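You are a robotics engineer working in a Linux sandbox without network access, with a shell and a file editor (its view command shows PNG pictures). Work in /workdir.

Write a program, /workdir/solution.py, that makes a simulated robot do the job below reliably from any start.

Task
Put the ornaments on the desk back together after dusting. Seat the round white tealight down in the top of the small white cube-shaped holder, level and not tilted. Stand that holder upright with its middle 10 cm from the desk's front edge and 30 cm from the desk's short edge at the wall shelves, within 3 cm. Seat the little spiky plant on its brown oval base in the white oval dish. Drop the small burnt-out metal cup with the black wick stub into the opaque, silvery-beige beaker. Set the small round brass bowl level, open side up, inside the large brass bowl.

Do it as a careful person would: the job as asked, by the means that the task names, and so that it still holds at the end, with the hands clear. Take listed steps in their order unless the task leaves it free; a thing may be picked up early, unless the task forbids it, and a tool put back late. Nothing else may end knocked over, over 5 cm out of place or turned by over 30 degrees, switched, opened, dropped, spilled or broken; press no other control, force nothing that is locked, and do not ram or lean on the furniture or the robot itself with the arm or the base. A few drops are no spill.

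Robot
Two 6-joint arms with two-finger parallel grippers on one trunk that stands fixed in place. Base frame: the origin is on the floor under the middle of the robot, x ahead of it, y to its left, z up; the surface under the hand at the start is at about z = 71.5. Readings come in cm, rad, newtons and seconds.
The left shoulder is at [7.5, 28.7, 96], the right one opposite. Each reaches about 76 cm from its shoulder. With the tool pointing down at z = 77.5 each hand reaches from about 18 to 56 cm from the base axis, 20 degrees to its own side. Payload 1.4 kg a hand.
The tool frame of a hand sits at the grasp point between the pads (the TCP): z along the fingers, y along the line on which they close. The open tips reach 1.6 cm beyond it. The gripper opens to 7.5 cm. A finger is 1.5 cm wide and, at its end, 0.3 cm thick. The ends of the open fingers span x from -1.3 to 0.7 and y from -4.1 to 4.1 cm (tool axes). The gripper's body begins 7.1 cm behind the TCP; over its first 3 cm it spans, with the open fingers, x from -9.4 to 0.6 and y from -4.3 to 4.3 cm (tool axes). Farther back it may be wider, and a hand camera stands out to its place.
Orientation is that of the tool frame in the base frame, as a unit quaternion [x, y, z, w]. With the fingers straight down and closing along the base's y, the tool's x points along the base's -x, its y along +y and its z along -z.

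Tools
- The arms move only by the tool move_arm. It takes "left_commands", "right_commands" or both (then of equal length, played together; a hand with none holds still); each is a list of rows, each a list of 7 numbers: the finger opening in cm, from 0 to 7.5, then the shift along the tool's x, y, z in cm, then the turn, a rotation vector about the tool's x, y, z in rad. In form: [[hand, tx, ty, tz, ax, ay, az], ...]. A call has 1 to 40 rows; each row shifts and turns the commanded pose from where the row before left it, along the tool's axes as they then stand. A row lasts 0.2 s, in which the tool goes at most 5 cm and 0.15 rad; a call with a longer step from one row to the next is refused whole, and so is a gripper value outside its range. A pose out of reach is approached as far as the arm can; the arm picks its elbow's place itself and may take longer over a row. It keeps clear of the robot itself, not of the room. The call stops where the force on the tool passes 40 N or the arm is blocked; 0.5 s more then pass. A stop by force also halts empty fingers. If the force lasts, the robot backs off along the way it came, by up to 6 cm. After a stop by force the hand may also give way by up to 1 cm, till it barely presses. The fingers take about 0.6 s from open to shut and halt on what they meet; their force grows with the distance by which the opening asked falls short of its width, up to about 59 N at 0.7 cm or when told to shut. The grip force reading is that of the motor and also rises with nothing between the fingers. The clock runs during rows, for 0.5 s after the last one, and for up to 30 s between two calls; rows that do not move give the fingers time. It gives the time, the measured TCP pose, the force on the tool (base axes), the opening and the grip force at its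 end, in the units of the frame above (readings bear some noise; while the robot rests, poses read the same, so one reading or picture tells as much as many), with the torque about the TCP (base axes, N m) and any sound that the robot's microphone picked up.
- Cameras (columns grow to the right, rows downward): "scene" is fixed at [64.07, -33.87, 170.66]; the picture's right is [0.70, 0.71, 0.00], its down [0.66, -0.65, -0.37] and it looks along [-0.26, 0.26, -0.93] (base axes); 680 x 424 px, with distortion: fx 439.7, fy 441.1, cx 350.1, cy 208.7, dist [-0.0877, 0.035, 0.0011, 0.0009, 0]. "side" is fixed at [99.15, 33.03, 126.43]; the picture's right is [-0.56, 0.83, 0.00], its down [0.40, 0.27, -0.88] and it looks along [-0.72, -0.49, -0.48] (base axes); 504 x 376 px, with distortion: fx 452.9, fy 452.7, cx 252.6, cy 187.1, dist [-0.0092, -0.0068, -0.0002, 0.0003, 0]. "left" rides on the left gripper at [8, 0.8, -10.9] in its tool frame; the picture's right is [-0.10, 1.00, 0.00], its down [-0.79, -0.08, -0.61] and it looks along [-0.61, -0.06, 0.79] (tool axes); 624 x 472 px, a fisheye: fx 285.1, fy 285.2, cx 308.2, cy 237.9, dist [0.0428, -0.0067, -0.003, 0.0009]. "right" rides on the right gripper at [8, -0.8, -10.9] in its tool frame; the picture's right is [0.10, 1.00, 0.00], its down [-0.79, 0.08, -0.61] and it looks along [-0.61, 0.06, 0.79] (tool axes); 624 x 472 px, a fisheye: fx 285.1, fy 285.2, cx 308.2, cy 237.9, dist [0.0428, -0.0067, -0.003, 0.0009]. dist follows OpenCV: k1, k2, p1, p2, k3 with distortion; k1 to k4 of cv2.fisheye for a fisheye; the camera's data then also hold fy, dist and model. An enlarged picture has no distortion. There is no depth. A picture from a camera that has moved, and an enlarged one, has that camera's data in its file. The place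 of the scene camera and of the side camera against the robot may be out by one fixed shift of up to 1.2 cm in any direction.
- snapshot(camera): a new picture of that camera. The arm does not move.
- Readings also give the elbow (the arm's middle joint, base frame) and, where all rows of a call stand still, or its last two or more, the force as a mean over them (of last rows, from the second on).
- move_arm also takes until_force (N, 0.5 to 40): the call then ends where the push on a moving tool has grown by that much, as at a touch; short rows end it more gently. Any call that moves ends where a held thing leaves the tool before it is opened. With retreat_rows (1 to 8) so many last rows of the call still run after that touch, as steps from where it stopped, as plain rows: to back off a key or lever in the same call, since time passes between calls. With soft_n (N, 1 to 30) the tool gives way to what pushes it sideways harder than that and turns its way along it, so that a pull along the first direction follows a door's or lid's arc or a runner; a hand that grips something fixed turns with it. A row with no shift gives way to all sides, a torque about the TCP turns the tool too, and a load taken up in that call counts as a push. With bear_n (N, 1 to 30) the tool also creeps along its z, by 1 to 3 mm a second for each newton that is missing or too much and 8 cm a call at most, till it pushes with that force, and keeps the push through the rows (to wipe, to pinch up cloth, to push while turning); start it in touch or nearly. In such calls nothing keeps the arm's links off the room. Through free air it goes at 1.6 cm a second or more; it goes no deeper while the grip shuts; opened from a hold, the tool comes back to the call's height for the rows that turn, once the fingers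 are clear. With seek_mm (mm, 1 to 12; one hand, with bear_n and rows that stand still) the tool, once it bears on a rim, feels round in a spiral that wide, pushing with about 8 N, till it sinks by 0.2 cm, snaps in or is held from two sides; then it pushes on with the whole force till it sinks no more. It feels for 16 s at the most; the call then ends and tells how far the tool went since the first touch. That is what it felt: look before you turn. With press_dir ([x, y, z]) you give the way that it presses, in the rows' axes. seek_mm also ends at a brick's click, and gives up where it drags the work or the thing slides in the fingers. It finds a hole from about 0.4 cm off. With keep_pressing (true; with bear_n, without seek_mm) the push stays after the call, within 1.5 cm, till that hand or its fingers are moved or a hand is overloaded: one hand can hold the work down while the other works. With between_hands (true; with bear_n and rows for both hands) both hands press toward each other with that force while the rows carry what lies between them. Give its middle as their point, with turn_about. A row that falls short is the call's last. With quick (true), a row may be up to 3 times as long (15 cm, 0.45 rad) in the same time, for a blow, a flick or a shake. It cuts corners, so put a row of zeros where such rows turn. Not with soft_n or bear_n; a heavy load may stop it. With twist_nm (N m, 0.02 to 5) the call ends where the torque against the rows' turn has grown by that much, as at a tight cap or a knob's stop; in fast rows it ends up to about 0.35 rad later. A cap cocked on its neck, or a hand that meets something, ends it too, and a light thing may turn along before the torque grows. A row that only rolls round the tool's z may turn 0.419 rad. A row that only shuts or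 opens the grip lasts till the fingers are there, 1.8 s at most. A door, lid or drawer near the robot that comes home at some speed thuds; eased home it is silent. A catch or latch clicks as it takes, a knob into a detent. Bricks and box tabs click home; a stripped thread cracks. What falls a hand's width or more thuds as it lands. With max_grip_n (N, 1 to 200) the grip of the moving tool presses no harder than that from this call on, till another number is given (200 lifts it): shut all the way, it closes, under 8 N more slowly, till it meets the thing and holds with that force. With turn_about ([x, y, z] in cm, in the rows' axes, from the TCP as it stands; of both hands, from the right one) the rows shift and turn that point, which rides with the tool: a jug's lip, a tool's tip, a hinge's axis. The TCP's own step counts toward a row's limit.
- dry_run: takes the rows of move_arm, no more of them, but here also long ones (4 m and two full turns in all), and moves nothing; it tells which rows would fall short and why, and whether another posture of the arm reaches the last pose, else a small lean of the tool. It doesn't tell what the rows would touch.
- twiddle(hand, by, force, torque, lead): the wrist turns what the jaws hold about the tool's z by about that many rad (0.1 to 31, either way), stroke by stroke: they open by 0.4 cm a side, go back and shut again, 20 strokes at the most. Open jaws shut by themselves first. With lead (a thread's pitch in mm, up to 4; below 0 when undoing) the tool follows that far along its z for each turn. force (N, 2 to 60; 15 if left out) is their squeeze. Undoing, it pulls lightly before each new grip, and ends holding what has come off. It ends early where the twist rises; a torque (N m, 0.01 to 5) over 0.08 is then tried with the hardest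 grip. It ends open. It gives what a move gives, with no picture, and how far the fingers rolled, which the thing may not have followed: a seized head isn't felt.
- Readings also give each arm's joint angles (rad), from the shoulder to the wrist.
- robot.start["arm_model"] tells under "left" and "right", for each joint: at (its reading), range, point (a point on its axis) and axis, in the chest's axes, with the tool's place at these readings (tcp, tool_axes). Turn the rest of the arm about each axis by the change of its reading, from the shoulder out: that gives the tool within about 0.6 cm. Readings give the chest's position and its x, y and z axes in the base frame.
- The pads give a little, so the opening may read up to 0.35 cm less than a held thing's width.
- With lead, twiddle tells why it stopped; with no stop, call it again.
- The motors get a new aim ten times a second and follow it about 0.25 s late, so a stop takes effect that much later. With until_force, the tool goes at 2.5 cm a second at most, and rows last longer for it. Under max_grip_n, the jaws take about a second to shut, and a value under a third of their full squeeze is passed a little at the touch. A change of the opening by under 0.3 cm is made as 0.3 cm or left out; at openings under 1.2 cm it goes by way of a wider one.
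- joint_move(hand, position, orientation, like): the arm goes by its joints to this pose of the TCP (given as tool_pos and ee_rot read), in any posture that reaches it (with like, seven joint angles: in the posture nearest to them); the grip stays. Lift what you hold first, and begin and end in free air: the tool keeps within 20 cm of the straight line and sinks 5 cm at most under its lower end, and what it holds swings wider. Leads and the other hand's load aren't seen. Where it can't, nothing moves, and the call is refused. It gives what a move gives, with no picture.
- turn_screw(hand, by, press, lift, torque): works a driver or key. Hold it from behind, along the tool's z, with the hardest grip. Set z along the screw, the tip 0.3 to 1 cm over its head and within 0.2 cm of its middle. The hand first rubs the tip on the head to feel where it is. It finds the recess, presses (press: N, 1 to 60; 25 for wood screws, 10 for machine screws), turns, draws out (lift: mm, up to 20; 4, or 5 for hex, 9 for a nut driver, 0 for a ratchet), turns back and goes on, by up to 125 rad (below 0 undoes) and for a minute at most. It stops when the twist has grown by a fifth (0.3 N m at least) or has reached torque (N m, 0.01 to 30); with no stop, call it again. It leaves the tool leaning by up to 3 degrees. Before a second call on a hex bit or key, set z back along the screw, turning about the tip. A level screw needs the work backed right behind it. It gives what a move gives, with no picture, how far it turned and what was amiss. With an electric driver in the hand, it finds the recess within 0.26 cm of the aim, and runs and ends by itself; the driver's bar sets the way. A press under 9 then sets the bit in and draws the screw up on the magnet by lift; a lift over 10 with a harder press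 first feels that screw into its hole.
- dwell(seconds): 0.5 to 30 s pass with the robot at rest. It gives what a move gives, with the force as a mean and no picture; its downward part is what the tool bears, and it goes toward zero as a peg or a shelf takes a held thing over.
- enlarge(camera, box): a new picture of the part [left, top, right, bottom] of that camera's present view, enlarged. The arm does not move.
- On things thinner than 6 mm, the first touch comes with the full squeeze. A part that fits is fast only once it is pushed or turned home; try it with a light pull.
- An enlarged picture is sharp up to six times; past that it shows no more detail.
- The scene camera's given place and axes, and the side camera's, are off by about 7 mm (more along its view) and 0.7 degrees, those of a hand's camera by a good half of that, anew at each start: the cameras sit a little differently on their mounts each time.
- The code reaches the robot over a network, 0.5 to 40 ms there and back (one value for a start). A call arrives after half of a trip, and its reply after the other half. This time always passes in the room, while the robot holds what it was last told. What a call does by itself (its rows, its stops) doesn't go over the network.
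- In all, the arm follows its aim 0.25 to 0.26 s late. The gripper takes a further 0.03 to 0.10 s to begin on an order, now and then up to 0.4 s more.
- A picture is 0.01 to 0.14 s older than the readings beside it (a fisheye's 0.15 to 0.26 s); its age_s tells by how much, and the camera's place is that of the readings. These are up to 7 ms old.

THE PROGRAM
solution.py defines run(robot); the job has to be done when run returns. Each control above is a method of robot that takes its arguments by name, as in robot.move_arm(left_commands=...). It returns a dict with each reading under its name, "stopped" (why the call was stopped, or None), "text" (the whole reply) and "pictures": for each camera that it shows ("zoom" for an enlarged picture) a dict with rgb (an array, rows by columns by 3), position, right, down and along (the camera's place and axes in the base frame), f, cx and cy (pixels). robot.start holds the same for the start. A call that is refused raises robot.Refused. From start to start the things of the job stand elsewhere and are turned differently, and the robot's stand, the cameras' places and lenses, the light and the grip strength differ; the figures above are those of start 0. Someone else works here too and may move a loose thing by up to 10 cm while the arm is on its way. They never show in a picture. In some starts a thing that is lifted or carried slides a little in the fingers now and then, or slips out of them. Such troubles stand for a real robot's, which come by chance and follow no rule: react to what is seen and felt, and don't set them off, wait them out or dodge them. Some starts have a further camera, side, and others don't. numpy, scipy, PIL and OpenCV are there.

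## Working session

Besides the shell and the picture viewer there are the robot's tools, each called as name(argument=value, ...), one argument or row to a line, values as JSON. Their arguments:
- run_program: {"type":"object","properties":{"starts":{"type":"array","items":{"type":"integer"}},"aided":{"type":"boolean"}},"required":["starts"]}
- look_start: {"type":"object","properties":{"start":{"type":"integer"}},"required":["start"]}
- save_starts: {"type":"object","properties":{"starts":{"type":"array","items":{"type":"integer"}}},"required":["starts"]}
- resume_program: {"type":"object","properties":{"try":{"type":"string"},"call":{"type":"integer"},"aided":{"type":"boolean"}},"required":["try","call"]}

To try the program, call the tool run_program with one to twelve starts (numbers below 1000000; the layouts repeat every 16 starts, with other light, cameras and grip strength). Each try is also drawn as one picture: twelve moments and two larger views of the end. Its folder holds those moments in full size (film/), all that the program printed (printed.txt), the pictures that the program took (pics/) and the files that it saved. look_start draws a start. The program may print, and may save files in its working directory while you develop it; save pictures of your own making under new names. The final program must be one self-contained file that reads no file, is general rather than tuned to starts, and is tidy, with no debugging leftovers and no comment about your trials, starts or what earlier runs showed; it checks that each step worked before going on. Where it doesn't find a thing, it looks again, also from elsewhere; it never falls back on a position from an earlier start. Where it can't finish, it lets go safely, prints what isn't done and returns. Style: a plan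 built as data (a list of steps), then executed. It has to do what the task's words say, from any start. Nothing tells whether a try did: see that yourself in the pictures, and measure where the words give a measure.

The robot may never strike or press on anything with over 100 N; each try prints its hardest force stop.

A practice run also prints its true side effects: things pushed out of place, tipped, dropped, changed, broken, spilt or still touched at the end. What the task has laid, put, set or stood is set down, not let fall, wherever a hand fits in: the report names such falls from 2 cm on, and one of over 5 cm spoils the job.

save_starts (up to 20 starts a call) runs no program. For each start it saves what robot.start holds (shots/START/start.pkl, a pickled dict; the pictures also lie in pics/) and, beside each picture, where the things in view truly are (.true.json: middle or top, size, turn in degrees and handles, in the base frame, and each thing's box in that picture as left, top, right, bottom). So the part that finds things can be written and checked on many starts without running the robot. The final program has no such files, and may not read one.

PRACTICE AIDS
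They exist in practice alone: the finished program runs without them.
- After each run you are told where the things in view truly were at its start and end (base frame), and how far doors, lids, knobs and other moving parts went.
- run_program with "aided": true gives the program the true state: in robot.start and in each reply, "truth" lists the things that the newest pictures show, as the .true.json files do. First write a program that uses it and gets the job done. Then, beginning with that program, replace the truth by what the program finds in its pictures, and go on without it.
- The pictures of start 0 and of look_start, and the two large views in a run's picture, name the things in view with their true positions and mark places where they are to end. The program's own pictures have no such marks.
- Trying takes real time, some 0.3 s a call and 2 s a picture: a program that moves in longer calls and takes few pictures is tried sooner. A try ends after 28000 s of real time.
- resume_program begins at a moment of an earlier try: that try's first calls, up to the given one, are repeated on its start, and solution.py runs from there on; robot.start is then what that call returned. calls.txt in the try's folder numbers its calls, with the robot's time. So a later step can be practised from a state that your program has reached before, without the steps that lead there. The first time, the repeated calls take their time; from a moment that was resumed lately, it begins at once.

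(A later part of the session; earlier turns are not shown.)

```bash
cd /workdir && cat dev/p3_survey.py dev/p5_map.py
```

```text
# ---------------------------------------------------------------- finding things

CONTAINERS = {"tealight": "holder", "plant": "dish", "burnt-out cup": "beaker", "small bowl": "large bowl"}
SEARCH_ORDER = ["large bowl", "small bowl", "dish", "beaker", "holder", "plant", "burnt-out cup", "tealight"]
ON_END = 47 * DEG                                 # the tilt at which the plant lies on its tufted end
WORK_AREA = (15.0, 75.0, -65.0, 60.0)             # least and greatest x and y within the arms' reach

# Brightness and warmth (1 - blue / red) of a thing's top, relative to the desk's colour.
LOOKS = {"tealight": ((0.5, 1.4), (-0.2, 0.12)), "burnt-out cup": ((0.35, 1.5), (-0.25, 0.12)),
         "holder": ((0.4, 1.3), (-0.25, 0.12)), "dish": ((0.4, 1.4), (-0.25, 0.4)),
         "beaker": ((0.1, 0.9), (0.06, 0.5)), "plant": ((0.1, 0.7), (0.17, 0.8)),
         "small bowl": ((0.25, 1.1), (0.12, 0.55)), "large bowl": ((0.25, 1.1), (0.12, 0.55))}


def tints(colours):
    return colours.mean(-1), 1 - (colours[..., 2] + 0.01) / (colours[..., 0] + 0.01)


class Overhead:
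    """A view redrawn as seen from straight above, where level rims keep their shape."""

    def __init__(self, view, per_cm, area=WORK_AREA):
        self.eye, self.per_cm, self.origin = view.camera[:3, 3], per_cm, np.array(area[::2])
        x, y = np.meshgrid(np.arange(*area[:2], 1 / per_cm), np.arange(*area[2:], 1 / per_cm))
        rgb = view.colours(np.dstack([x, y, np.full(x.shape, DESK_Z)]))
        shown = cv2.erode(np.isfinite(rgb[..., 0]).astype(np.uint8), np.ones((9, 9)))
        self.rgb = np.nan_to_num(rgb)
        self.directions = blur(Edges(self.rgb).directions * shown[..., None], 1.2)

    def matches(self, image, points, wanted, height, yaws, count, apart):
        """The best places (x, y, yaw) for level points at which the image should be wanted(spin)."""
        scale = (self.eye[2] - DESK_Z) / (self.eye[2] - DESK_Z - height)
        half = int(length(points[:, :2]).max() * scale * self.per_cm) + 2
        scores = []
        for yaw in yaws:
            spin = turn(yaw * UP)[:2, :2]
            column, row = (half + points[:, :2] @ spin.T * scale * self.per_cm).round().astype(int).T
            stencil = np.zeros((2 * half + 1, 2 * half + 1, image.shape[2]), np.float32)
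            np.add.at(stencil, (row, column), wanted(spin))
            scores.append(sum(cv2.filter2D(image[..., i], -1, stencil[..., i], borderType=cv2.BORDER_CONSTANT)
                              for i in range(image.shape[2])))
        best, which = np.max(scores, 0), np.argmax(scores, 0)
        found = []
        for _ in range(count):
            row, column = np.unravel_index(best.argmax(), best.shape)
            seen_at = self.origin + np.array([column, row]) / self.per_cm
            found.append((*(self.eye[:2] + (seen_at - self.eye[:2]) / scale), yaws[which[row, column]]))
            cv2.circle(best, (int(column), int(row)), int(apart * self.per_cm), -1e9, -1)
        return found

    def drawings(self, points, tangents, weights, *search):
        """The best places for a line drawing."""
        return self.matches(self.directions, points,
                            lambda spin: -doubled_angle(tangents[:, :2] @ spin.T) * weights[:, None], *search)

    def patches(self, image, shape, ring, margin, *search):
        """The best places for a patch of high values with low ones around it."""
        a, b, z = ring
        inside = np.vstack([shape.ring(a * share, b * share, z) for share in (0.3, 0.6, 0.85)])
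        around = np.vstack([shape.ring(a + margin * share, b + margin * share, z) for share in (0.5, 0.75, 1.0)])
        weights = np.repeat([1.0, -0.8], len(inside))[:, None]
        return self.matches(image.astype(np.float32)[..., None], np.r_[inside, around], lambda spin: weights, z, *search)

    def guesses(self, name, desk):
        """Poses on the desk at which a thing may stand."""
        shape = SHAPES[name]
        brightness, warmth = tints(blur(self.rgb, 1) / desk)
        yaws = np.arange(0, shape.symmetry + 1e-6, 0.4 / shape.wall[-1][0] if shape.rims else 10 * DEG)
        if shape.brown:
            brown = blur(np.clip(warmth, 0, 0.35) * (brightness < 0.7), 2)
            found = self.patches(brown, shape, max(shape.wall), 2.2, yaws, 12, 3)
        else:
            rims = np.vstack([shape.ring(*ring, 96) for ring in shape.rims])
            found = self.drawings(rims, unit(np.roll(rims, -1, 0) - np.roll(rims, 1, 0)), np.ones(len(rims)),
                                  shape.rims[0][2], yaws, 20 if shape.radius < 6 else 6, 1.5)
        if name == "burnt-out cup":
            spots = cv2.morphologyEx(brightness, cv2.MORPH_BLACKHAT, np.ones((2 * self.per_cm - 1,) * 2))
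            found += self.patches(spots, shape, shape.marks[0], 0.6, yaws, 8, 1.5)
        return [standing(x, y, DESK_Z, yaw) for x, y, yaw in found]


def median_colour(view, points):
    colours = view.colours(points)
    colours = colours[np.isfinite(colours[:, 0])]
    return np.median(colours, 0) + 1 if len(colours) else np.full(3, np.nan)


def drop_along(view, desk, edge, outward, least):
    """How clearly the top is brighter than the floor along an edge, of which least points have to show."""
    top, floor = (view.colours(carry(desk, edge + off * np.array(outward))).mean(1) for off in (-1.2, 1.2))
    return min(1, 1.3 * np.sum(top > 1.12 * floor) / max(np.isfinite(top + floor).sum(), least))


def find_desk(view):
    """The pose of the corner where the front edge meets the short edge at the shelves."""
    front, side = np.arange(-60, 15, 0.5), np.arange(-12, 35, 0.5)
    points = np.r_[np.outer(front, [0, 1]), np.outer(side, [1, 0])]
    tangents = np.r_[np.tile([0, 1], (len(front), 1)), np.tile([1, 0], (len(side), 1))]
    weights = np.r_[np.where(front < 0, 1.0, -2.0), np.where(side > 0, 2.0, -1.0)]
    overhead = Overhead(view, 3, (0.0, 90.0, -70.0, 80.0))
    best, found = 0.45, None
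    for x, y, yaw in overhead.drawings(points, tangents, weights, 0, np.arange(-12, 12.1, 1) * DEG, 12, 2.5):
        trial = {"desk": standing(x, y, DESK_Z, yaw)}
        view.fit(trial, {"desk": spread_of(1, yaw=2 * DEG)}, reaches=(4, 3, 2))
        backed, shown = view.support("desk", trial)
        corner_shown = np.isfinite(view.colours(carry(trial["desk"], [[3, 1.2, 0], [0, -8, 0]]))).all()
        at_front = drop_along(view, trial["desk"], np.outer(np.arange(1.0, 50), [0, -1, 0]), (-1, 0, 0), 20)
        at_side = drop_along(view, trial["desk"], np.outer(np.arange(1.0, 25), [1, 0, 0]), (0, 1, 0), 3)
        score = backed * at_front * (0.85 + 0.15 * at_side)
        if corner_shown and shown > 0.3 and score > best:
            best, found = score, trial["desk"]
    return found


def desk_colour(view, places):
    grid = carry(places["desk"], list(product(np.arange(2.0, 30, 1.5), np.arange(-90.0, -2, 1.5), [0])))
    return median_colour(view, grid[view.unhidden(grid, places)])


def has_dark_middle(view, placed):
    """Whether a dark spot lies in or near the middle of a tealight's tin."""
    middles = np.array([(x, y, 0.2) for x, y in product(np.arange(-0.8, 0.9, 0.2), repeat=2) if np.hypot(x, y) < 0.9])
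    ring = SHAPES["burnt-out cup"].ring(1, 1, 0, 16)
    inner, outer = (view.colours(carry(placed, middles[:, None] + radius * ring)).mean(-1) for radius in (0.25, 0.9))
    return (inner.max(1) < 0.8 * np.median(outer, 1)).any()


def resemblance(view, name, places, desk):
    """How well the colours at a thing's place suit it, from 0 to 1."""
    shape, placed = SHAPES[name], places[name]
    a, b, z = shape.rims[-1] if shape.rims else max(shape.wall)
    top = np.vstack([shape.ring(a * share, b * share, z) for share in (0.5, 0.7, 0.85)])
    seen = tints(median_colour(view, carry(placed, top)) / desk)
    if not all(low <= value <= high for value, (low, high) in zip(seen, LOOKS[name])):
        return 0.0
    if name not in ("tealight", "burnt-out cup") or has_dark_middle(view, placed) == (name == "burnt-out cup"):
        return 1.0
    return 0.68 if name == "burnt-out cup" and is_home("tealight", places) else 0.0      # it may lie bottom up


def tuft_shown(view, name, placed, desk):
    """How olive the picture is where a thing's tuft of spikes should be, from 0 to 1."""
    tuft = SHAPES[name].tuft
    if tuft is None:
        return 0.0
    points = np.vstack([tuft.ring(r, r, z, 12) for z in np.arange(7, 10.6, 0.5) for r in (0.3, 0.15 * z - 0.6)])
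    r, g, b = np.nan_to_num(view.colours(carry(placed, points)) / desk).T + 0.01
    return np.mean(np.clip(10 * (g - b - 1.6 * (r - g)) / (r + g + b), 0, 1))


def without(places, names):
    return {name: placed for name, placed in places.items() if name not in names}


def seated_in(name, placed):
    """The pose of something in the middle of a container's floor."""
    return placed @ pose(UP * SHAPES[name].floor)


def fits_in(name, other):
    hollow = other != "desk" and SHAPES[other].hollow
    return bool(hollow) and (np.max(SHAPES[name].wall, 0)[:2] < hollow[-1][:2]).all()


def stands_in(name, other, places):
    """Whether a thing fits into another one's hollow and has its foot over it."""
    if not fits_in(name, other):
        return False
    shape, foot = SHAPES[other], carry(inverse(places[other]), places[name][:3, 3])
    return shape.beyond(shape.hollow, np.r_[foot[:2], shape.height]) < -0.5


def container_of(name, places):
    around = [other for other in places if stands_in(name, other, places)]
    return min(around, key=lambda other: SHAPES[other].radius, default=None)


def is_home(name, places):
    return name in CONTAINERS and name in places and container_of(name, places) == CONTAINERS[name]


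def collides(name, places):
    """Whether a thing would stand in the wall of another one."""
    skin = carry(places[name], np.r_[SHAPES[name].points, [UP * SHAPES[name].height / 2]])
    return any(SHAPES[other].beyond(SHAPES[other].wall, carry(inverse(placed), skin)).min() < -1
               for other, placed in places.items()
               if other not in (name, "desk") and not stands_in(name, other, places)
               and not stands_in(other, name, places))


def likenesses(name):
    """Turns that leave a thing as it is."""
    shape = SHAPES[name]
    return turns([0.0] if shape.tuft else np.arange(0, 2 * np.pi - 0.01, shape.symmetry or 7.5 * DEG))


def freedom_of(name, level, height=0.0, tilt=0.0):
    turn_per_cm = 1.2 * DEG if name == "desk" else 11 * DEG * bool(SHAPES[name].symmetry)
    return spread_of(level, height, tilt, level * turn_per_cm)


def way_of_resting(view, name, places, desk, score):
    """Tell by its tuft which way a thing faces, and whether it has tipped onto its end; also the support."""
    shape, options = SHAPES[name], []
    tipped = shape.swung(ON_END)
    tipped[2, 3] -= carry(tipped, shape.points)[:, 2].min()
    for placed in places[name] @ turns([0, np.pi]):
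        fallen, backed, _ = view.refined(name, {**places, name: placed @ tipped}, freedom_of(name, 1.0, 0.1, 2 * DEG))
        options += [(placed, score), (fallen, backed)]
    note("resting", [(option[1], tuft_shown(view, name, option[0], desk)) for option in options])  # DEV
    return max(options, key=lambda option: option[1] + tuft_shown(view, name, option[0], desk))


def find_thing(view, name, places, guesses):
    """The best of these guesses for a thing on the desk or in a container, and its support."""
    desk = desk_colour(view, places)
    best, found = 0.0, None
    for guess in guesses:
        trial = {**places, name: guess.copy()}
        x, y, _ = carry(inverse(places["desk"]), guess[:3, 3])
        if x < -1 or y > 1 or collides(name, trial):
            continue
        container, freedom = container_of(name, trial), freedom_of(name, 0.7)
        if container:
            trial[name][2, 3] = seated_in(container, places[container])[2, 3]
            freedom = freedom_of(name, 0.7, 0.15, 2.5 * DEG)
        trial[name], backed, shown = view.refined(name, trial, freedom)
        score = backed * min(1, shown + (min(0.6, 3 * shown) if container else 0.3))
        if not is_home(name, trial):
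            score *= resemblance(view, name, trial, desk)
        if score > best and not collides(name, trial):
            best, found = score, trial[name]
    if found is not None and SHAPES[name].tuft:
        return way_of_resting(view, name, {**places, name: found}, desk, best)
    return found, best
# ---------------------------------------------------------------- the map

FOUND = 0.5                                       # support that a thing needs to count as found
CONFIRMED = 0.4                                   # support that it needs where it has just been put
DOUBTFUL = 0.3                                    # support under which it is looked for nearby
GONE = 0.18                                       # support under which it is surely not there
SWINGS = np.array([-45, 40, 52, 64]) * DEG        # by which a lopsided thing may turn between the pads
PLAY_IN_GRIP = np.array([0.0, 0.04, 0.25, 2 * DEG, 4 * DEG, 1.5 * DEG])

# Searches for a hand's pose: how much higher each begins and how wide its rounds are, in units of the doubt.
SEARCHES = ((0, ()), (0, (1, 0.3)), (-1.2, (1, 0.3)), (1.2, (1, 0.3)), (0, (2, 0.6, 0.2)), (0, (3, 1, 0.3)))


class Map:
    """Where the desk and the things are, kept up to date from the cameras."""

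    def __init__(self, robot, first_view):
        self.robot, self.first_view = robot, first_view
        self.camera = "scene"                     # the fixed camera in use
        self.fixed_pose = None                    # its pose, once it is fitted to the things
        self.places = {}
        self.contents = {}                        # things seen from close by in their containers, in those frames
        self.last_seen = {}
        self.missed = Counter()                   # how often a hand's camera did not see a thing at its place
        self.rough = set()                        # things that only a hand's camera has seen at their places

    def riders(self, name):
        return [content for content in self.contents if CONTAINERS[content] == name]

    def with_riders(self, name):
        return [name, *self.riders(name)]

    def put(self, name, placed):
        """Note a thing's place, turned as little as its looks allow; what it holds goes with it."""
        options = placed @ likenesses(name)
        placed = options[(options[:, :3, 0] @ self.last_seen.get(name, placed)[:3, 0]).argmax()]
        self.places[name] = self.last_seen[name] = placed
        for rider in self.riders(name):
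            self.places[rider] = self.last_seen[rider] = placed @ self.contents[rider]

    def remembered(self, name):
        return [upright(self.last_seen[name])] if name in self.last_seen else []

    def whole_view(self, camera):
        whole = Picture(self.robot.snapshot(camera=camera)["pictures"][camera])
        return View([whole], whole.stated_pose if self.fixed_pose is None else self.fixed_pose)

    def locate_desk(self):
        """The desk's corner as a fixed camera shows it, or else as the left hand saw it at first."""
        for camera in ("scene", "side"):
            desk = find_desk(self.whole_view(camera)) if camera in self.robot.start["pictures"] else None
            if desk is not None:
                self.camera = camera
                return desk
        desk = find_desk(self.first_view)
        if desk is None:
            raise Trouble("the desk's corner is not seen")
        onto_front_edge = np.array([1.5, 0, 0, 0, 0, 3 * DEG])
        return self.whole_view(self.camera).refined("desk", {"desk": desk}, onto_front_edge, 1)[0]

    def fixed_view(self):
        """The fixed camera's whole picture, with enlargements of the work area."""
        view = self.whole_view(self.camera)
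        whole, desk = view.pictures[0], self.places["desk"]
        area = view.pixels(whole, carry(desk, list(product(np.arange(-3, 42, 3), np.arange(-92, 4, 3), [0, 8]))))
        area, size = area[whole.shows(area)], np.array(whole.free.shape[::-1])
        low, span, tile = area.min(0), np.ptp(area, axis=0), size * 0.35
        counts = np.ceil(span / (tile - 12)).astype(int)
        for index in product(*map(range, counts)):
            corner = np.clip(low + (np.array(index) + 0.5) * span / counts - tile / 2, 0, size - tile)
            if ((area > corner + 8) & (area < corner + tile - 8)).all(1).sum() > 5:
                box = np.r_[corner, corner + tile].astype(int).tolist()
                view.add(Picture(self.robot.enlarge(camera=self.camera, box=box)["pictures"]["zoom"]))
        return view

    def survey(self):
        """Find every thing anew with the fixed camera. Small things in containers do not show to it."""
        if "desk" not in self.places:
            self.places["desk"] = self.locate_desk()
        view = self.fixed_view()
        self.find_all(view)
        if self.fixed_pose is None:
            self.fit_camera(view)
            self.find_all(view)
        keep("survey", view, self.places)  # DEV

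    def fit_camera(self, view):
        """Take the fixed camera's height and tilt from the known sizes of the things."""
        spreads = {name: freedom_of(name, 1.5) for name in self.places}
        middle = carry(self.places["desk"], [15, -40, 0])
        view.fit(self.places, spreads, spread_of(0, 1.5, 0.7 * DEG), middle, reaches=(7, 5, 5, 4, 3, 3))
        self.fixed_pose, self.last_seen = view.camera, dict(self.places)

    def find_all(self, view):
        overhead, desk = Overhead(view, 8), desk_colour(view, self.places)
        self.places, self.rough = {"desk": self.places["desk"]}, set()
        for name in SEARCH_ORDER:
            others = without(self.places, [name])
            allowed = [None, CONTAINERS.get(name)] if SHAPES[name].radius > 3 and name not in self.places else [None]
            guesses = [guess for guess in overhead.guesses(name, desk) + self.remembered(name)
                       if container_of(name, {**others, name: guess}) in allowed]
            placed, score = find_thing(view, name, others, guesses)
            note("survey", name, score, placed)  # DEV
            if score > (FOUND + 0.2 if name in self.places else FOUND):
                self.contents.pop(name, None)
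                self.put(name, placed)

    def find_near(self, view, name, middle, reach=13, least=FOUND):
        """Look for a thing around a point in a hand's view."""
        if view.camera[2, 3] < DESK_Z + SHAPES[name].height + 4:
            return False
        x, y = middle[:2]
        reach += SHAPES[name].radius
        others = without(self.places, self.with_riders(name))
        overhead = Overhead(view, 8, (x - 2 * reach, x + 2 * reach, y - 2 * reach, y + 2 * reach))
        guesses = overhead.guesses(name, desk_colour(view, others)) + self.remembered(name)
        guesses += [placed for other, placed in others.items() if fits_in(name, other)]
        guesses = [guess for guess in guesses if length(guess[:2, 3] - middle[:2]) < reach
                   and (view.slant(guess[:3, 3]) < 38 * DEG or not container_of(name, {**others, name: guess}))]
        placed, score = find_thing(view, name, others, guesses)
        note("find_near", name, score, placed)  # DEV
        if score > least:
            self.put(name, placed)
            self.rough.add(name)
            self.contents.pop(name, None)
            if is_home(name, self.places):
                self.contents[name] = inverse(self.places[CONTAINERS[name]]) @ self.places[name]
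        return score > least

    def carry_along(self, arm, view):
        for name, held in arm.load.items():
            self.places[name] = self.last_seen[name] = view.camera @ inverse(arm.mount) @ held

    def watch_load(self, arm, view):
        """Measure how far the carried thing has slid down or swung between the pads."""
        self.carry_along(arm, view)
        name, *riders = arm.load
        into = inverse(pinch(view.camera @ inverse(arm.mount)))
        places = {other: into @ placed for other, placed in self.places.items()}
        whole, hinge, results = View(view.pictures[:1], into @ view.camera), np.zeros(3), []
        shape, desk = SHAPES[name], desk_colour(view, self.places)
        slips = list(product(np.arange(0, max(places[name][2, 3] + shape.height, 0) + 0.8, 0.5), [0]))
        slips += product((0, 0.7), SWINGS if shape.tuft else ())
        for slide, swing in slips:
            start = {other: shifted(placed, -slide * UP * (other in arm.load)) for other, placed in places.items()}
            start[name] = start[name] @ shape.swung(swing)
            placed, backed, shown = whole.refined(name, start, PLAY_IN_GRIP, 0.4, hinge)
            backed = backed * (shown > 0.1) - 0.04 * (slide > 0) - 0.015 * slide - 0.1 * (swing != 0)
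            results.append((backed + tuft_shown(whole, name, placed, desk), backed, placed))
        score, backed, places[name] = max(results, key=lambda result: result[0])
        if backed > DOUBTFUL or score > max(results[0][0] + DOUBTFUL, FOUND):
            if len(view.pictures) > 1:
                View(view.pictures, whole.camera).fit(places, {name: PLAY_IN_GRIP / 2}, hinge=hinge)
            arm.load[name] = arm.mount @ inverse(whole.camera) @ places[name]
            arm.load.update({rider: arm.load[name] @ self.contents[rider] for rider in riders})
            self.carry_along(arm, view)
        note("load", name, [result[0] for result in results], arm.load[name])  # DEV

    def slack(self, names):
        return {name: freedom_of(name, 0.8 if name in self.rough else 0.15) for name in names}

    def supports(self, view, names, places):
        """The support of each thing that is well in view, and the mean over all."""
        seen = {name: view.support(name, places) for name in names}
        weights = [shown for _, shown in seen.values()]
        mean = np.dot([backed for backed, _ in seen.values()], weights) / max(sum(weights), 0.5)
        return {name: backed for name, (backed, shown) in seen.items() if shown > 0.3}, mean

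    def locate_hand(self, arm, view):
        """Find the camera's pose from the things in view; tells the support of each."""
        names = list(without(self.places, [*arm.load, *self.contents]))
        pivot, doubt, results = arm.tool[:3, 3], arm.doubt(), []
        for rise, widths in SEARCHES:
            trial = View(view.pictures[:1], shifted(view.camera, rise * doubt[2] * UP))
            for width in widths:
                self.carry_along(arm, trial)
                lines = [line for name in names for line in trial.lines(name, self.places)]
                spread = doubt * width * [1, 1, 0.3 if rise else 1, 1, 1, 1]
                change = trial.search(lines, self.places, spread, pivot, max(width, 0.3))
                trial.camera = nudged(trial.camera, -change, pivot)
            self.carry_along(arm, trial)
            places = dict(self.places)
            trial.fit(places, self.slack(names), doubt, pivot, view.camera)
            supports, mean = self.supports(trial, names, places)
            surprise = length(nudge_between(view.camera, trial.camera, pivot) / doubt)
            results.append((mean - 0.012 * surprise, trial.camera, supports))
            if len(results) >= 4 and max(result[0] for result in results) > 0.55:
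                break
        mean, view.camera, supports = max(results, key=lambda result: result[0])
        note("locate", [round(result[0], 2) for result in results], {name[:5]: round(value, 2) for name, value in supports.items()})  # DEV
        if mean < 0.35:
            raise Trouble(f"the {arm.side} hand's view does not match the map")
        self.carry_along(arm, view)
        return supports

    def check(self, view, name, backed, needed):
        """Look for a thing nearby if it does not show at its place; tells whether it was moved."""
        was = self.places[name]
        if backed > DOUBTFUL or name == "desk" or (view.slant(was[:3, 3]) > 65 * DEG and not needed):
            return False
        if self.find_near(view, name, was[:3, 3]):
            return difference(was, self.places[name])[0] > 1.5
        if backed < GONE and (needed or self.missed[name] < 2):
            self.missed[name] += 1
            raise Trouble(f"the {name} is not where it was")
        return False

    def look(self, arm, focus=None, enlarged=False):
        """Correct the hand's pose, its load's and that of the thing in focus. Gives the view and what was moved."""
        view = arm.view()
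        supports = self.locate_hand(arm, view)
        arm.correct(view.camera @ inverse(arm.mount))
        if focus in supports.keys() - {"desk"}:
            placed, supports[focus], _ = view.refined(focus, self.places, freedom_of(focus, 0.4))
            if supports[focus] > DOUBTFUL:
                self.put(focus, placed)
        moved = [name for name, backed in supports.items() if self.check(view, name, backed, name == focus)]
        if enlarged:
            arm.enlarge(view, carry(self.places[focus], UP * SHAPES[focus].height))
            places = dict(self.places)
            view.fit(places, self.slack([*supports, focus]), spread_of(0.2, 0.2, 0.5 * DEG, 0.5 * DEG), arm.tool[:3, 3])
            self.put(focus, places[focus])
            arm.correct(view.camera @ inverse(arm.mount))
        if arm.load:
            self.watch_load(arm, view)
        keep("look", view, self.places, arm)  # DEV
        return view, moved
```

```bash
cd /workdir && cat dev/p4_arm.py; cat dev/mk3.sh dev/x3.py
```

```text
# ---------------------------------------------------------------- reach and room

SIDES = {"left": 1, "right": -1}
SHOULDER = np.array([6.0, 30.0, 96.0])            # of the left arm, on its first axis
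WRIST = np.array([-4.3, 0.0, -16.7])              # where the last two axes cross, in the tool frame
UPPER_ARM, FOREARM, WRIST_LINK = 26.4, 25.2, 7.38
TRUNK = np.array([16.3, 45.0, 93.0])              # the far corner of the space that the robot keeps its hands out of
CLUTTER = ((30.5, 7.5), (40.0, 13.0), (50.0, 25.0))   # behind this depth, other things stand this high
PRESSING = 8.0                                    # in N; less may be the friction of the joints
ABOVE_ALL = DESK_Z + 15                           # a hand at this height clears the things wherever they stand
OUT_OF_REACH = "out of reach"


def leaning(tilt=0.0, lean=0.0):
    """Fingers down, tilted ahead within the plane of the pads and leant to the left."""
    return turn([lean, 0, 0]) @ turn([0, -tilt, 0]) @ np.diag([-1.0, 1.0, -1.0])


def from_shoulder(side, tools):
    return tools[..., :3, 3] + tools[..., :3, :3] @ WRIST - SHOULDER * [1, SIDES[side], 1]


def off_trunk(tools):
    return (abs(carry(tools, HAND_CORNERS)) - TRUNK).max(-1).min(-1)


def reach_margin(side, tools):
    """How far the joints stay from their limits, and the hand from the trunk; negative out of reach."""
    wrist, along = from_shoulder(side, tools), tools[..., :3, 2]
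    out = unit(wrist * [1, 1, 0])
    pitch = np.arctan2((along * out).sum(-1), -along[..., 2])
    ahead = length(wrist[..., :2]) - 2.0 - WRIST_LINK * np.sin(pitch)
    height = wrist[..., 2] + WRIST_LINK * np.cos(pitch)
    span = np.hypot(ahead, height)
    bend = np.arccos(np.clip((span ** 2 - UPPER_ARM ** 2 - FOREARM ** 2) / (2 * UPPER_ARM * FOREARM), -1, 1))
    shoulder = np.arctan2(ahead, height) - np.arctan2(FOREARM * np.sin(bend), UPPER_ARM + FOREARM * np.cos(bend))
    wrist_pitch = np.pi - pitch - shoulder - bend - 0.24
    lean_axis = out * np.cos(pitch)[..., None] + UP * np.sin(pitch)[..., None]
    roll = np.arccos(np.clip(-(tools[..., :3, 0] * lean_axis).sum(-1), -1, 1))
    return np.min([(UPPER_ARM + FOREARM - 1 - span) / 15, 2.7 - bend, 1.536 - abs(wrist_pitch), 2.06 - roll,
                   off_trunk(tools) / 15], 0)


def heading(side, tool):
    """The tool's yaw, counted from the arm's plane so that it turns the way the wrist can."""
    x, y, _ = from_shoulder(side, tool)
    plane = np.arctan2(y, x)
    return plane + wrap(np.arctan2(-tool[0, 1], tool[1, 1]) - plane)


def drawn_in(side, tool, most):
    """A tool pose brought nearer to the shoulder, where the wrist has more play."""
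    out = from_shoulder(side, tool) * [1, 1, 0]
    return shifted(tool, -np.clip(length(out) - 26, 0, most) * unit(out))


def difference(a, b):
    return length(b[:3, 3] - a[:3, 3]), length(turn_vector(a[:3, :3].T @ b[:3, :3]))


def between(side, start, goal, step):
    """Tool poses along a straight line, at most step cm apart."""
    first, last = heading(side, start), heading(side, goal)
    bare = turn(-first * UP) @ start[:3, :3]
    rest = turn_vector(turn(-last * UP) @ goal[:3, :3] @ bare.T)
    count = int(max(difference(start, goal)[0] / step, (abs(last - first) + length(rest)) / min(0.12, 0.06 * step))) + 1
    share = np.arange(1, count + 1)[:, None] / count
    return pose(start[:3, 3] + share * (goal[:3, 3] - start[:3, 3]),
                turn((first + share * (last - first)) * UP) @ turn(share * rest) @ bare)


def way_out(tools):
    """The upward direction within the plane of the pads."""
    closing = tools[..., :3, 1]
    return unit(UP - closing * closing[..., 2:])


def pinch(tool):
    """The frame between the pads, with y along the closing line and z along the way out."""
    closing, up = tool[:3, 1], way_out(tool)
    return pose(carry(tool, UP), np.c_[np.cross(closing, up), closing, up])


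def clearance(points, places, factors=None):
    """The least distance of each set of points from the desk and what is on it.

    The distance from a thing named in factors counts that many times; only their hollows are open.
    """
    factors = factors or {}
    gaps = (points[..., 2] - DESK_Z) * factors.get("desk", 1)
    depth = carry(inverse(places["desk"]), points)[..., 0] if "desk" in places else np.zeros(gaps.shape)
    for name, placed in places.items():
        if name != "desk":
            shape, own = SHAPES[name], carry(inverse(placed), points)
            near = length(own[..., :2]) < shape.radius + 8
            gaps[near] = np.minimum(gaps[near], shape.distance(own[near], name not in factors) * factors.get(name, 1))
            depth[length(own[..., :2]) < shape.radius] = 0
    for begins, height in CLUTTER:
        gaps = np.minimum(gaps, np.maximum(begins - depth, points[..., 2] - DESK_Z - height) + 0.5)
    return gaps.min(-1)


# ---------------------------------------------------------------- an arm

class Arm:
    """One arm with its hand and camera. Its readings are corrected by what the camera sees."""

    def __init__(self, robot, side):
        self.robot, self.side = robot, side
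        self.read(robot.start)
        self.opening = WIDE_OPEN
        self.offset, self.twist = np.zeros(3), np.eye(3)      # from the readings to the map
        self.checked_at = None                                # the reading at the last correction
        self.mount = inverse(self.reading) @ Picture(robot.start["pictures"][side]).stated_pose
        self.stated_mount, self.seen_mounts = self.mount, []
        self.load = {}                                        # what it carries, in the tool frame

    def read(self, reply):
        rotation = Rotation.from_quat(reply[self.side + "_ee_rot"]).as_matrix()
        self.reading = pose(reply[self.side + "_tool_pos"], rotation)
        self.gap = reply[self.side + "_finger_gap"]
        self.presses = reply[self.side + "_force"][2] > PRESSING

    @property
    def tool(self):
        return pose(self.reading[:3, 3] + self.offset, self.twist @ self.reading[:3, :3])

    @property
    def park_pose(self):
        sign = SIDES[self.side]
        return standing(18, 52 * sign, 99, 60 * DEG * sign) @ pose(rotation=leaning())

    @property
    def parked(self):
        return difference(self.reading, self.park_pose)[0] < 6

    def correct(self, tool):
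        self.offset = tool[:3, 3] - self.reading[:3, 3]
        self.twist = tool[:3, :3] @ self.reading[:3, :3].T
        self.checked_at = self.reading

    def doubt(self):
        """How far the hand may be from where it is believed to be."""
        if self.checked_at is None:
            shift, angle = 1.5, 3 * DEG
        else:
            distance, turned = difference(self.checked_at, self.reading)
            way = min(1.0, distance / 30 + turned)
            shift, angle = 0.2 + 0.6 * way, (0.6 + 2.4 * way) * DEG
        return spread_of(shift, min(shift, 1.0), angle, angle)

    def margin(self, tools):
        """The reach margin at tool poses of the map."""
        return reach_margin(self.side, pose(tools[..., :3, 3] - self.offset, self.twist.T @ tools[..., :3, :3]))

    def points(self):
        """Points of the hand and its load, in the tool frame."""
        loads = [carry(placed, SHAPES[name].points) for name, placed in self.load.items()]
        return np.vstack([hand_points(self.gap)] + loads)

    def send(self, rows, **options):
        """Play rows of six numbers; tells why the arm stopped early, if it did."""
        for first in range(0, len(rows), 40):
            commands = [[float(self.opening), *map(float, row)] for row in rows[first:first + 40]]
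            reply = self.robot.move_arm(**{self.side + "_commands": commands}, **options)
            self.read(reply)
            if reply["stopped"]:
                return reply["stopped"]
            if OUT_OF_REACH in reply["text"]:
                self.read(self.robot.dwell(seconds=0.6))
                return OUT_OF_REACH
        return None

    def grip(self, opening, **options):
        self.opening = opening
        self.send(np.zeros((1, 6)), **options)

    def follow(self, corners, step, **options):
        """Go through tool poses on straight lines, pausing at each, and let the arm settle."""
        rows, here = [], self.tool
        for corner in corners:
            for there in between(self.side, here, corner, step):
                change = inverse(here) @ there
                rows.append(np.r_[change[:3, 3], turn_vector(change[:3, :3])])
                here = there
            rows.append(np.zeros(6))
        return self.send(rows + [np.zeros(6)] * 2, **options)

    def error(self, goal):
        """The shift that the load's foot, or else the TCP, lacks to a tool pose, and the angle."""
        point = next(iter(self.load.values()), np.eye(4))[:3, 3]
        return carry(goal, point) - carry(self.tool, point), difference(self.tool, goal)[1]

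    def is_at(self, goal, level, height, angle=3.5 * DEG):
        shift, off = self.error(goal)
        return length(shift[:2]) < level and abs(shift[2]) < height and off < angle

    def move(self, goal, level, height, stride, most_force):
        """Go to a pose nearby, adding to the command until the soft joints have followed.

        The hand goes down by at most stride at a time, so that it is set right on the way.
        """
        for _ in range(6 + int(length(self.error(goal)[0]) / stride)):
            if self.presses or self.is_at(goal, level, height, 2.5 * DEG):
                break
            shift, angle = self.error(goal)
            left = shift * max(0, 1 - stride / max(-shift[2], 1e-6))
            aim = shifted(goal, -left) if angle > 2 * DEG else shifted(self.tool, shift - left)
            guard = {"until_force": most_force} if shift[2] < -0.3 else {}
            stopped = self.follow([aim], 1.0, **guard)
            if stopped:
                return stopped
        return None

    def ease(self):
        """Draw the command up until the hand presses no longer; tells whether it did press."""
        pressed = self.presses
        for _ in range(6):
            if self.presses:
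                self.follow([shifted(self.tool, 0.8 * UP)], 1.0)
        return pressed

    def route(self, goal, places, reserve):
        """The corners of a way to a pose that keeps clear of everything and in reach; a load is carried low."""
        start, points, others = self.tool, self.points(), without(places, self.load)
        away = np.array([max(0, 0.5 - off_trunk(self.reading)), 0, 0])
        lowest = min(start[2, 3], goal[2, 3]) if self.load else ABOVE_ALL
        best, found = -np.inf, None
        for inward, lift in product((0, 4, 8, 15), np.arange(0, 20, 1.5)):
            detour = 0.1 * (inward + lift)
            if best > -detour:
                continue
            up, over = (shifted(end, UP * max(0, lowest + lift - end[2, 3])) for end in (start, goal))
            corners = [shifted(up, away), *(drawn_in(self.side, end, inward) for end in (up, over) if inward), over, goal]
            legs = [between(self.side, a, b, 2.0) for a, b in zip([start] + corners, corners)]
            room = clearance(carry(np.vstack(legs[1:-1]), points), others).min() - (2.3 if self.load else 4.0)
            lack = np.minimum(self.margin(np.vstack(legs)) - reserve, 0)
            score = min(room, 0) + 20 * (lack.min() + lack.mean()) - detour
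            if score > best:
                best, found = score, corners
        return found

    def travel(self, goal, places):
        for reserve in (0.03, 0.1, 0.2):
            corners = self.route(goal, places, reserve)
            lifting, crossing = (0.8, 1.8) if self.load else (1.8, 3.5)
            stopped = self.follow(corners[:1], lifting) if corners[0][2, 3] > self.tool[2, 3] + 2 else None
            stopped = stopped or self.follow(corners, crossing)
            if not stopped or (stopped == OUT_OF_REACH and self.is_at(goal, 2.5, 2.5, 8 * DEG)):
                return
            if stopped != OUT_OF_REACH:
                break
        raise Trouble(f"the {self.side} arm stopped on its way ({stopped})")

    def park(self, places):
        if not self.parked:
            self.twist = np.eye(3)
            self.travel(shifted(self.park_pose, self.offset), places)

    def vantage(self, point, places):
        """The cost of the best tool pose from which the camera looks down on a point, and that pose."""
        *shift, yaw, tilt = np.random.default_rng(0).uniform([-24, -22, 16, -110, -15], [14, 22, 30, 110, 25], (6000, 5)).T
        tools = pose(np.transpose(shift) + [*point[:2], DESK_Z],
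                     turn(np.outer(yaw * DEG, UP)) @ turn(np.outer(tilt * DEG, [0, -1, 0])) @ leaning())
        cameras = tools @ self.mount
        seen = carry(inverse(cameras), [point])[:, 0]
        across, down = seen[:, :2].T / np.maximum(seen[:, 2], 1e-6)
        slant = np.arccos(unit(cameras[:, :3, 3] - point) @ UP)
        costs = (np.maximum(slant / DEG - 12, 0) / 5 + length(seen) / 12 + abs(across) + abs(down + 0.45)
                 + length(tools[:, :3, 3] - self.tool[:3, 3]) / 40 + length(tools[:, :3, 1] - self.tool[:3, 1]) / 2)
        able = (self.margin(tools) > 0.12) & (abs(across) < 0.7) & (abs(down + 0.5) < 0.3)
        for index in np.flatnonzero(able)[np.argsort(costs[able])][:60]:
            if clearance(carry(tools[index], hand_points(WIDE_OPEN)), places) > 4:
                return costs[index], tools[index]
        return np.inf, None

    def photograph(self, box=None):
        if box is None:
            return Picture(self.robot.snapshot(camera=self.side)["pictures"][self.side])
        return Picture(self.robot.enlarge(camera=self.side, box=box)["pictures"]["zoom"])

    def without_hand(self, picture):
        body = np.r_[BODY_POINTS * [1, 1.3, 1], [[0, -3, -16], [0, 3, -16]]]
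        for points in (finger_points(self.gap, -1), finger_points(self.gap, 1), body):
            picture.cover(carry(inverse(self.mount), points))
        return picture

    def measure_mount(self, picture):
        """Find from the open fingers where the camera really sits on the hand."""
        freedom = spread_of(0.4, 0.5, 0.4 * DEG, 0.4 * DEG)
        fingers, backed, _ = View([picture], self.stated_mount).refined("fingers", {"fingers": np.eye(4)}, freedom, 1)
        self.seen_mounts.append((backed, inverse(fingers) @ self.stated_mount))
        backed, mount = max(self.seen_mounts, key=lambda seen: seen[0])
        if backed > 0.6:
            self.mount = mount

    def view(self):
        picture = self.photograph()
        if self.gap > WIDE_OPEN - 0.1:
            self.measure_mount(picture)
        return View([self.without_hand(picture)], self.tool @ self.mount)

    def enlarge(self, view, point, half=105):
        whole = view.pictures[0]
        height, width = whole.free.shape
        column, row = np.clip(view.pixels(whole, point), half, [width - half, height - half]).astype(int).tolist()
        view.add(self.without_hand(self.photograph([column - half, row - half, column + half, row + half])))
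python build.py >/dev/null; cat dev/x3.py dev/resume.py >> solution.py; echo "KEPT, CALL = '/workdir/runs/$1/kept.pkl', $2" >> solution.py

def _run(robot):
    job = Job(robot); k = [k for k in pickle.load(open(KEPT, "rb")) if k["n"] == CALL][0]
    step = PLAN[2]; job.step = step; m = job.map; m.places = dict(k["places"]); m.last_seen = dict(m.places)
    m.contents = {"tealight": inverse(m.places["holder"]) @ m.places["tealight"]}
    a = k["arm"]; arm = [x for x in job.arms if x.side == a["side"]][0]
    arm.mount = a["mount"]; arm.seen_mounts = [(0.8, a["mount"])]; arm.correct(a["tool"]); arm.load = dict(a["load"]); arm.opening = 0
    job.taken_from = m.places["plant"][:3, 3]
    job.look(arm, step, None)
    job.place(arm, step); job.inspect(step)
```

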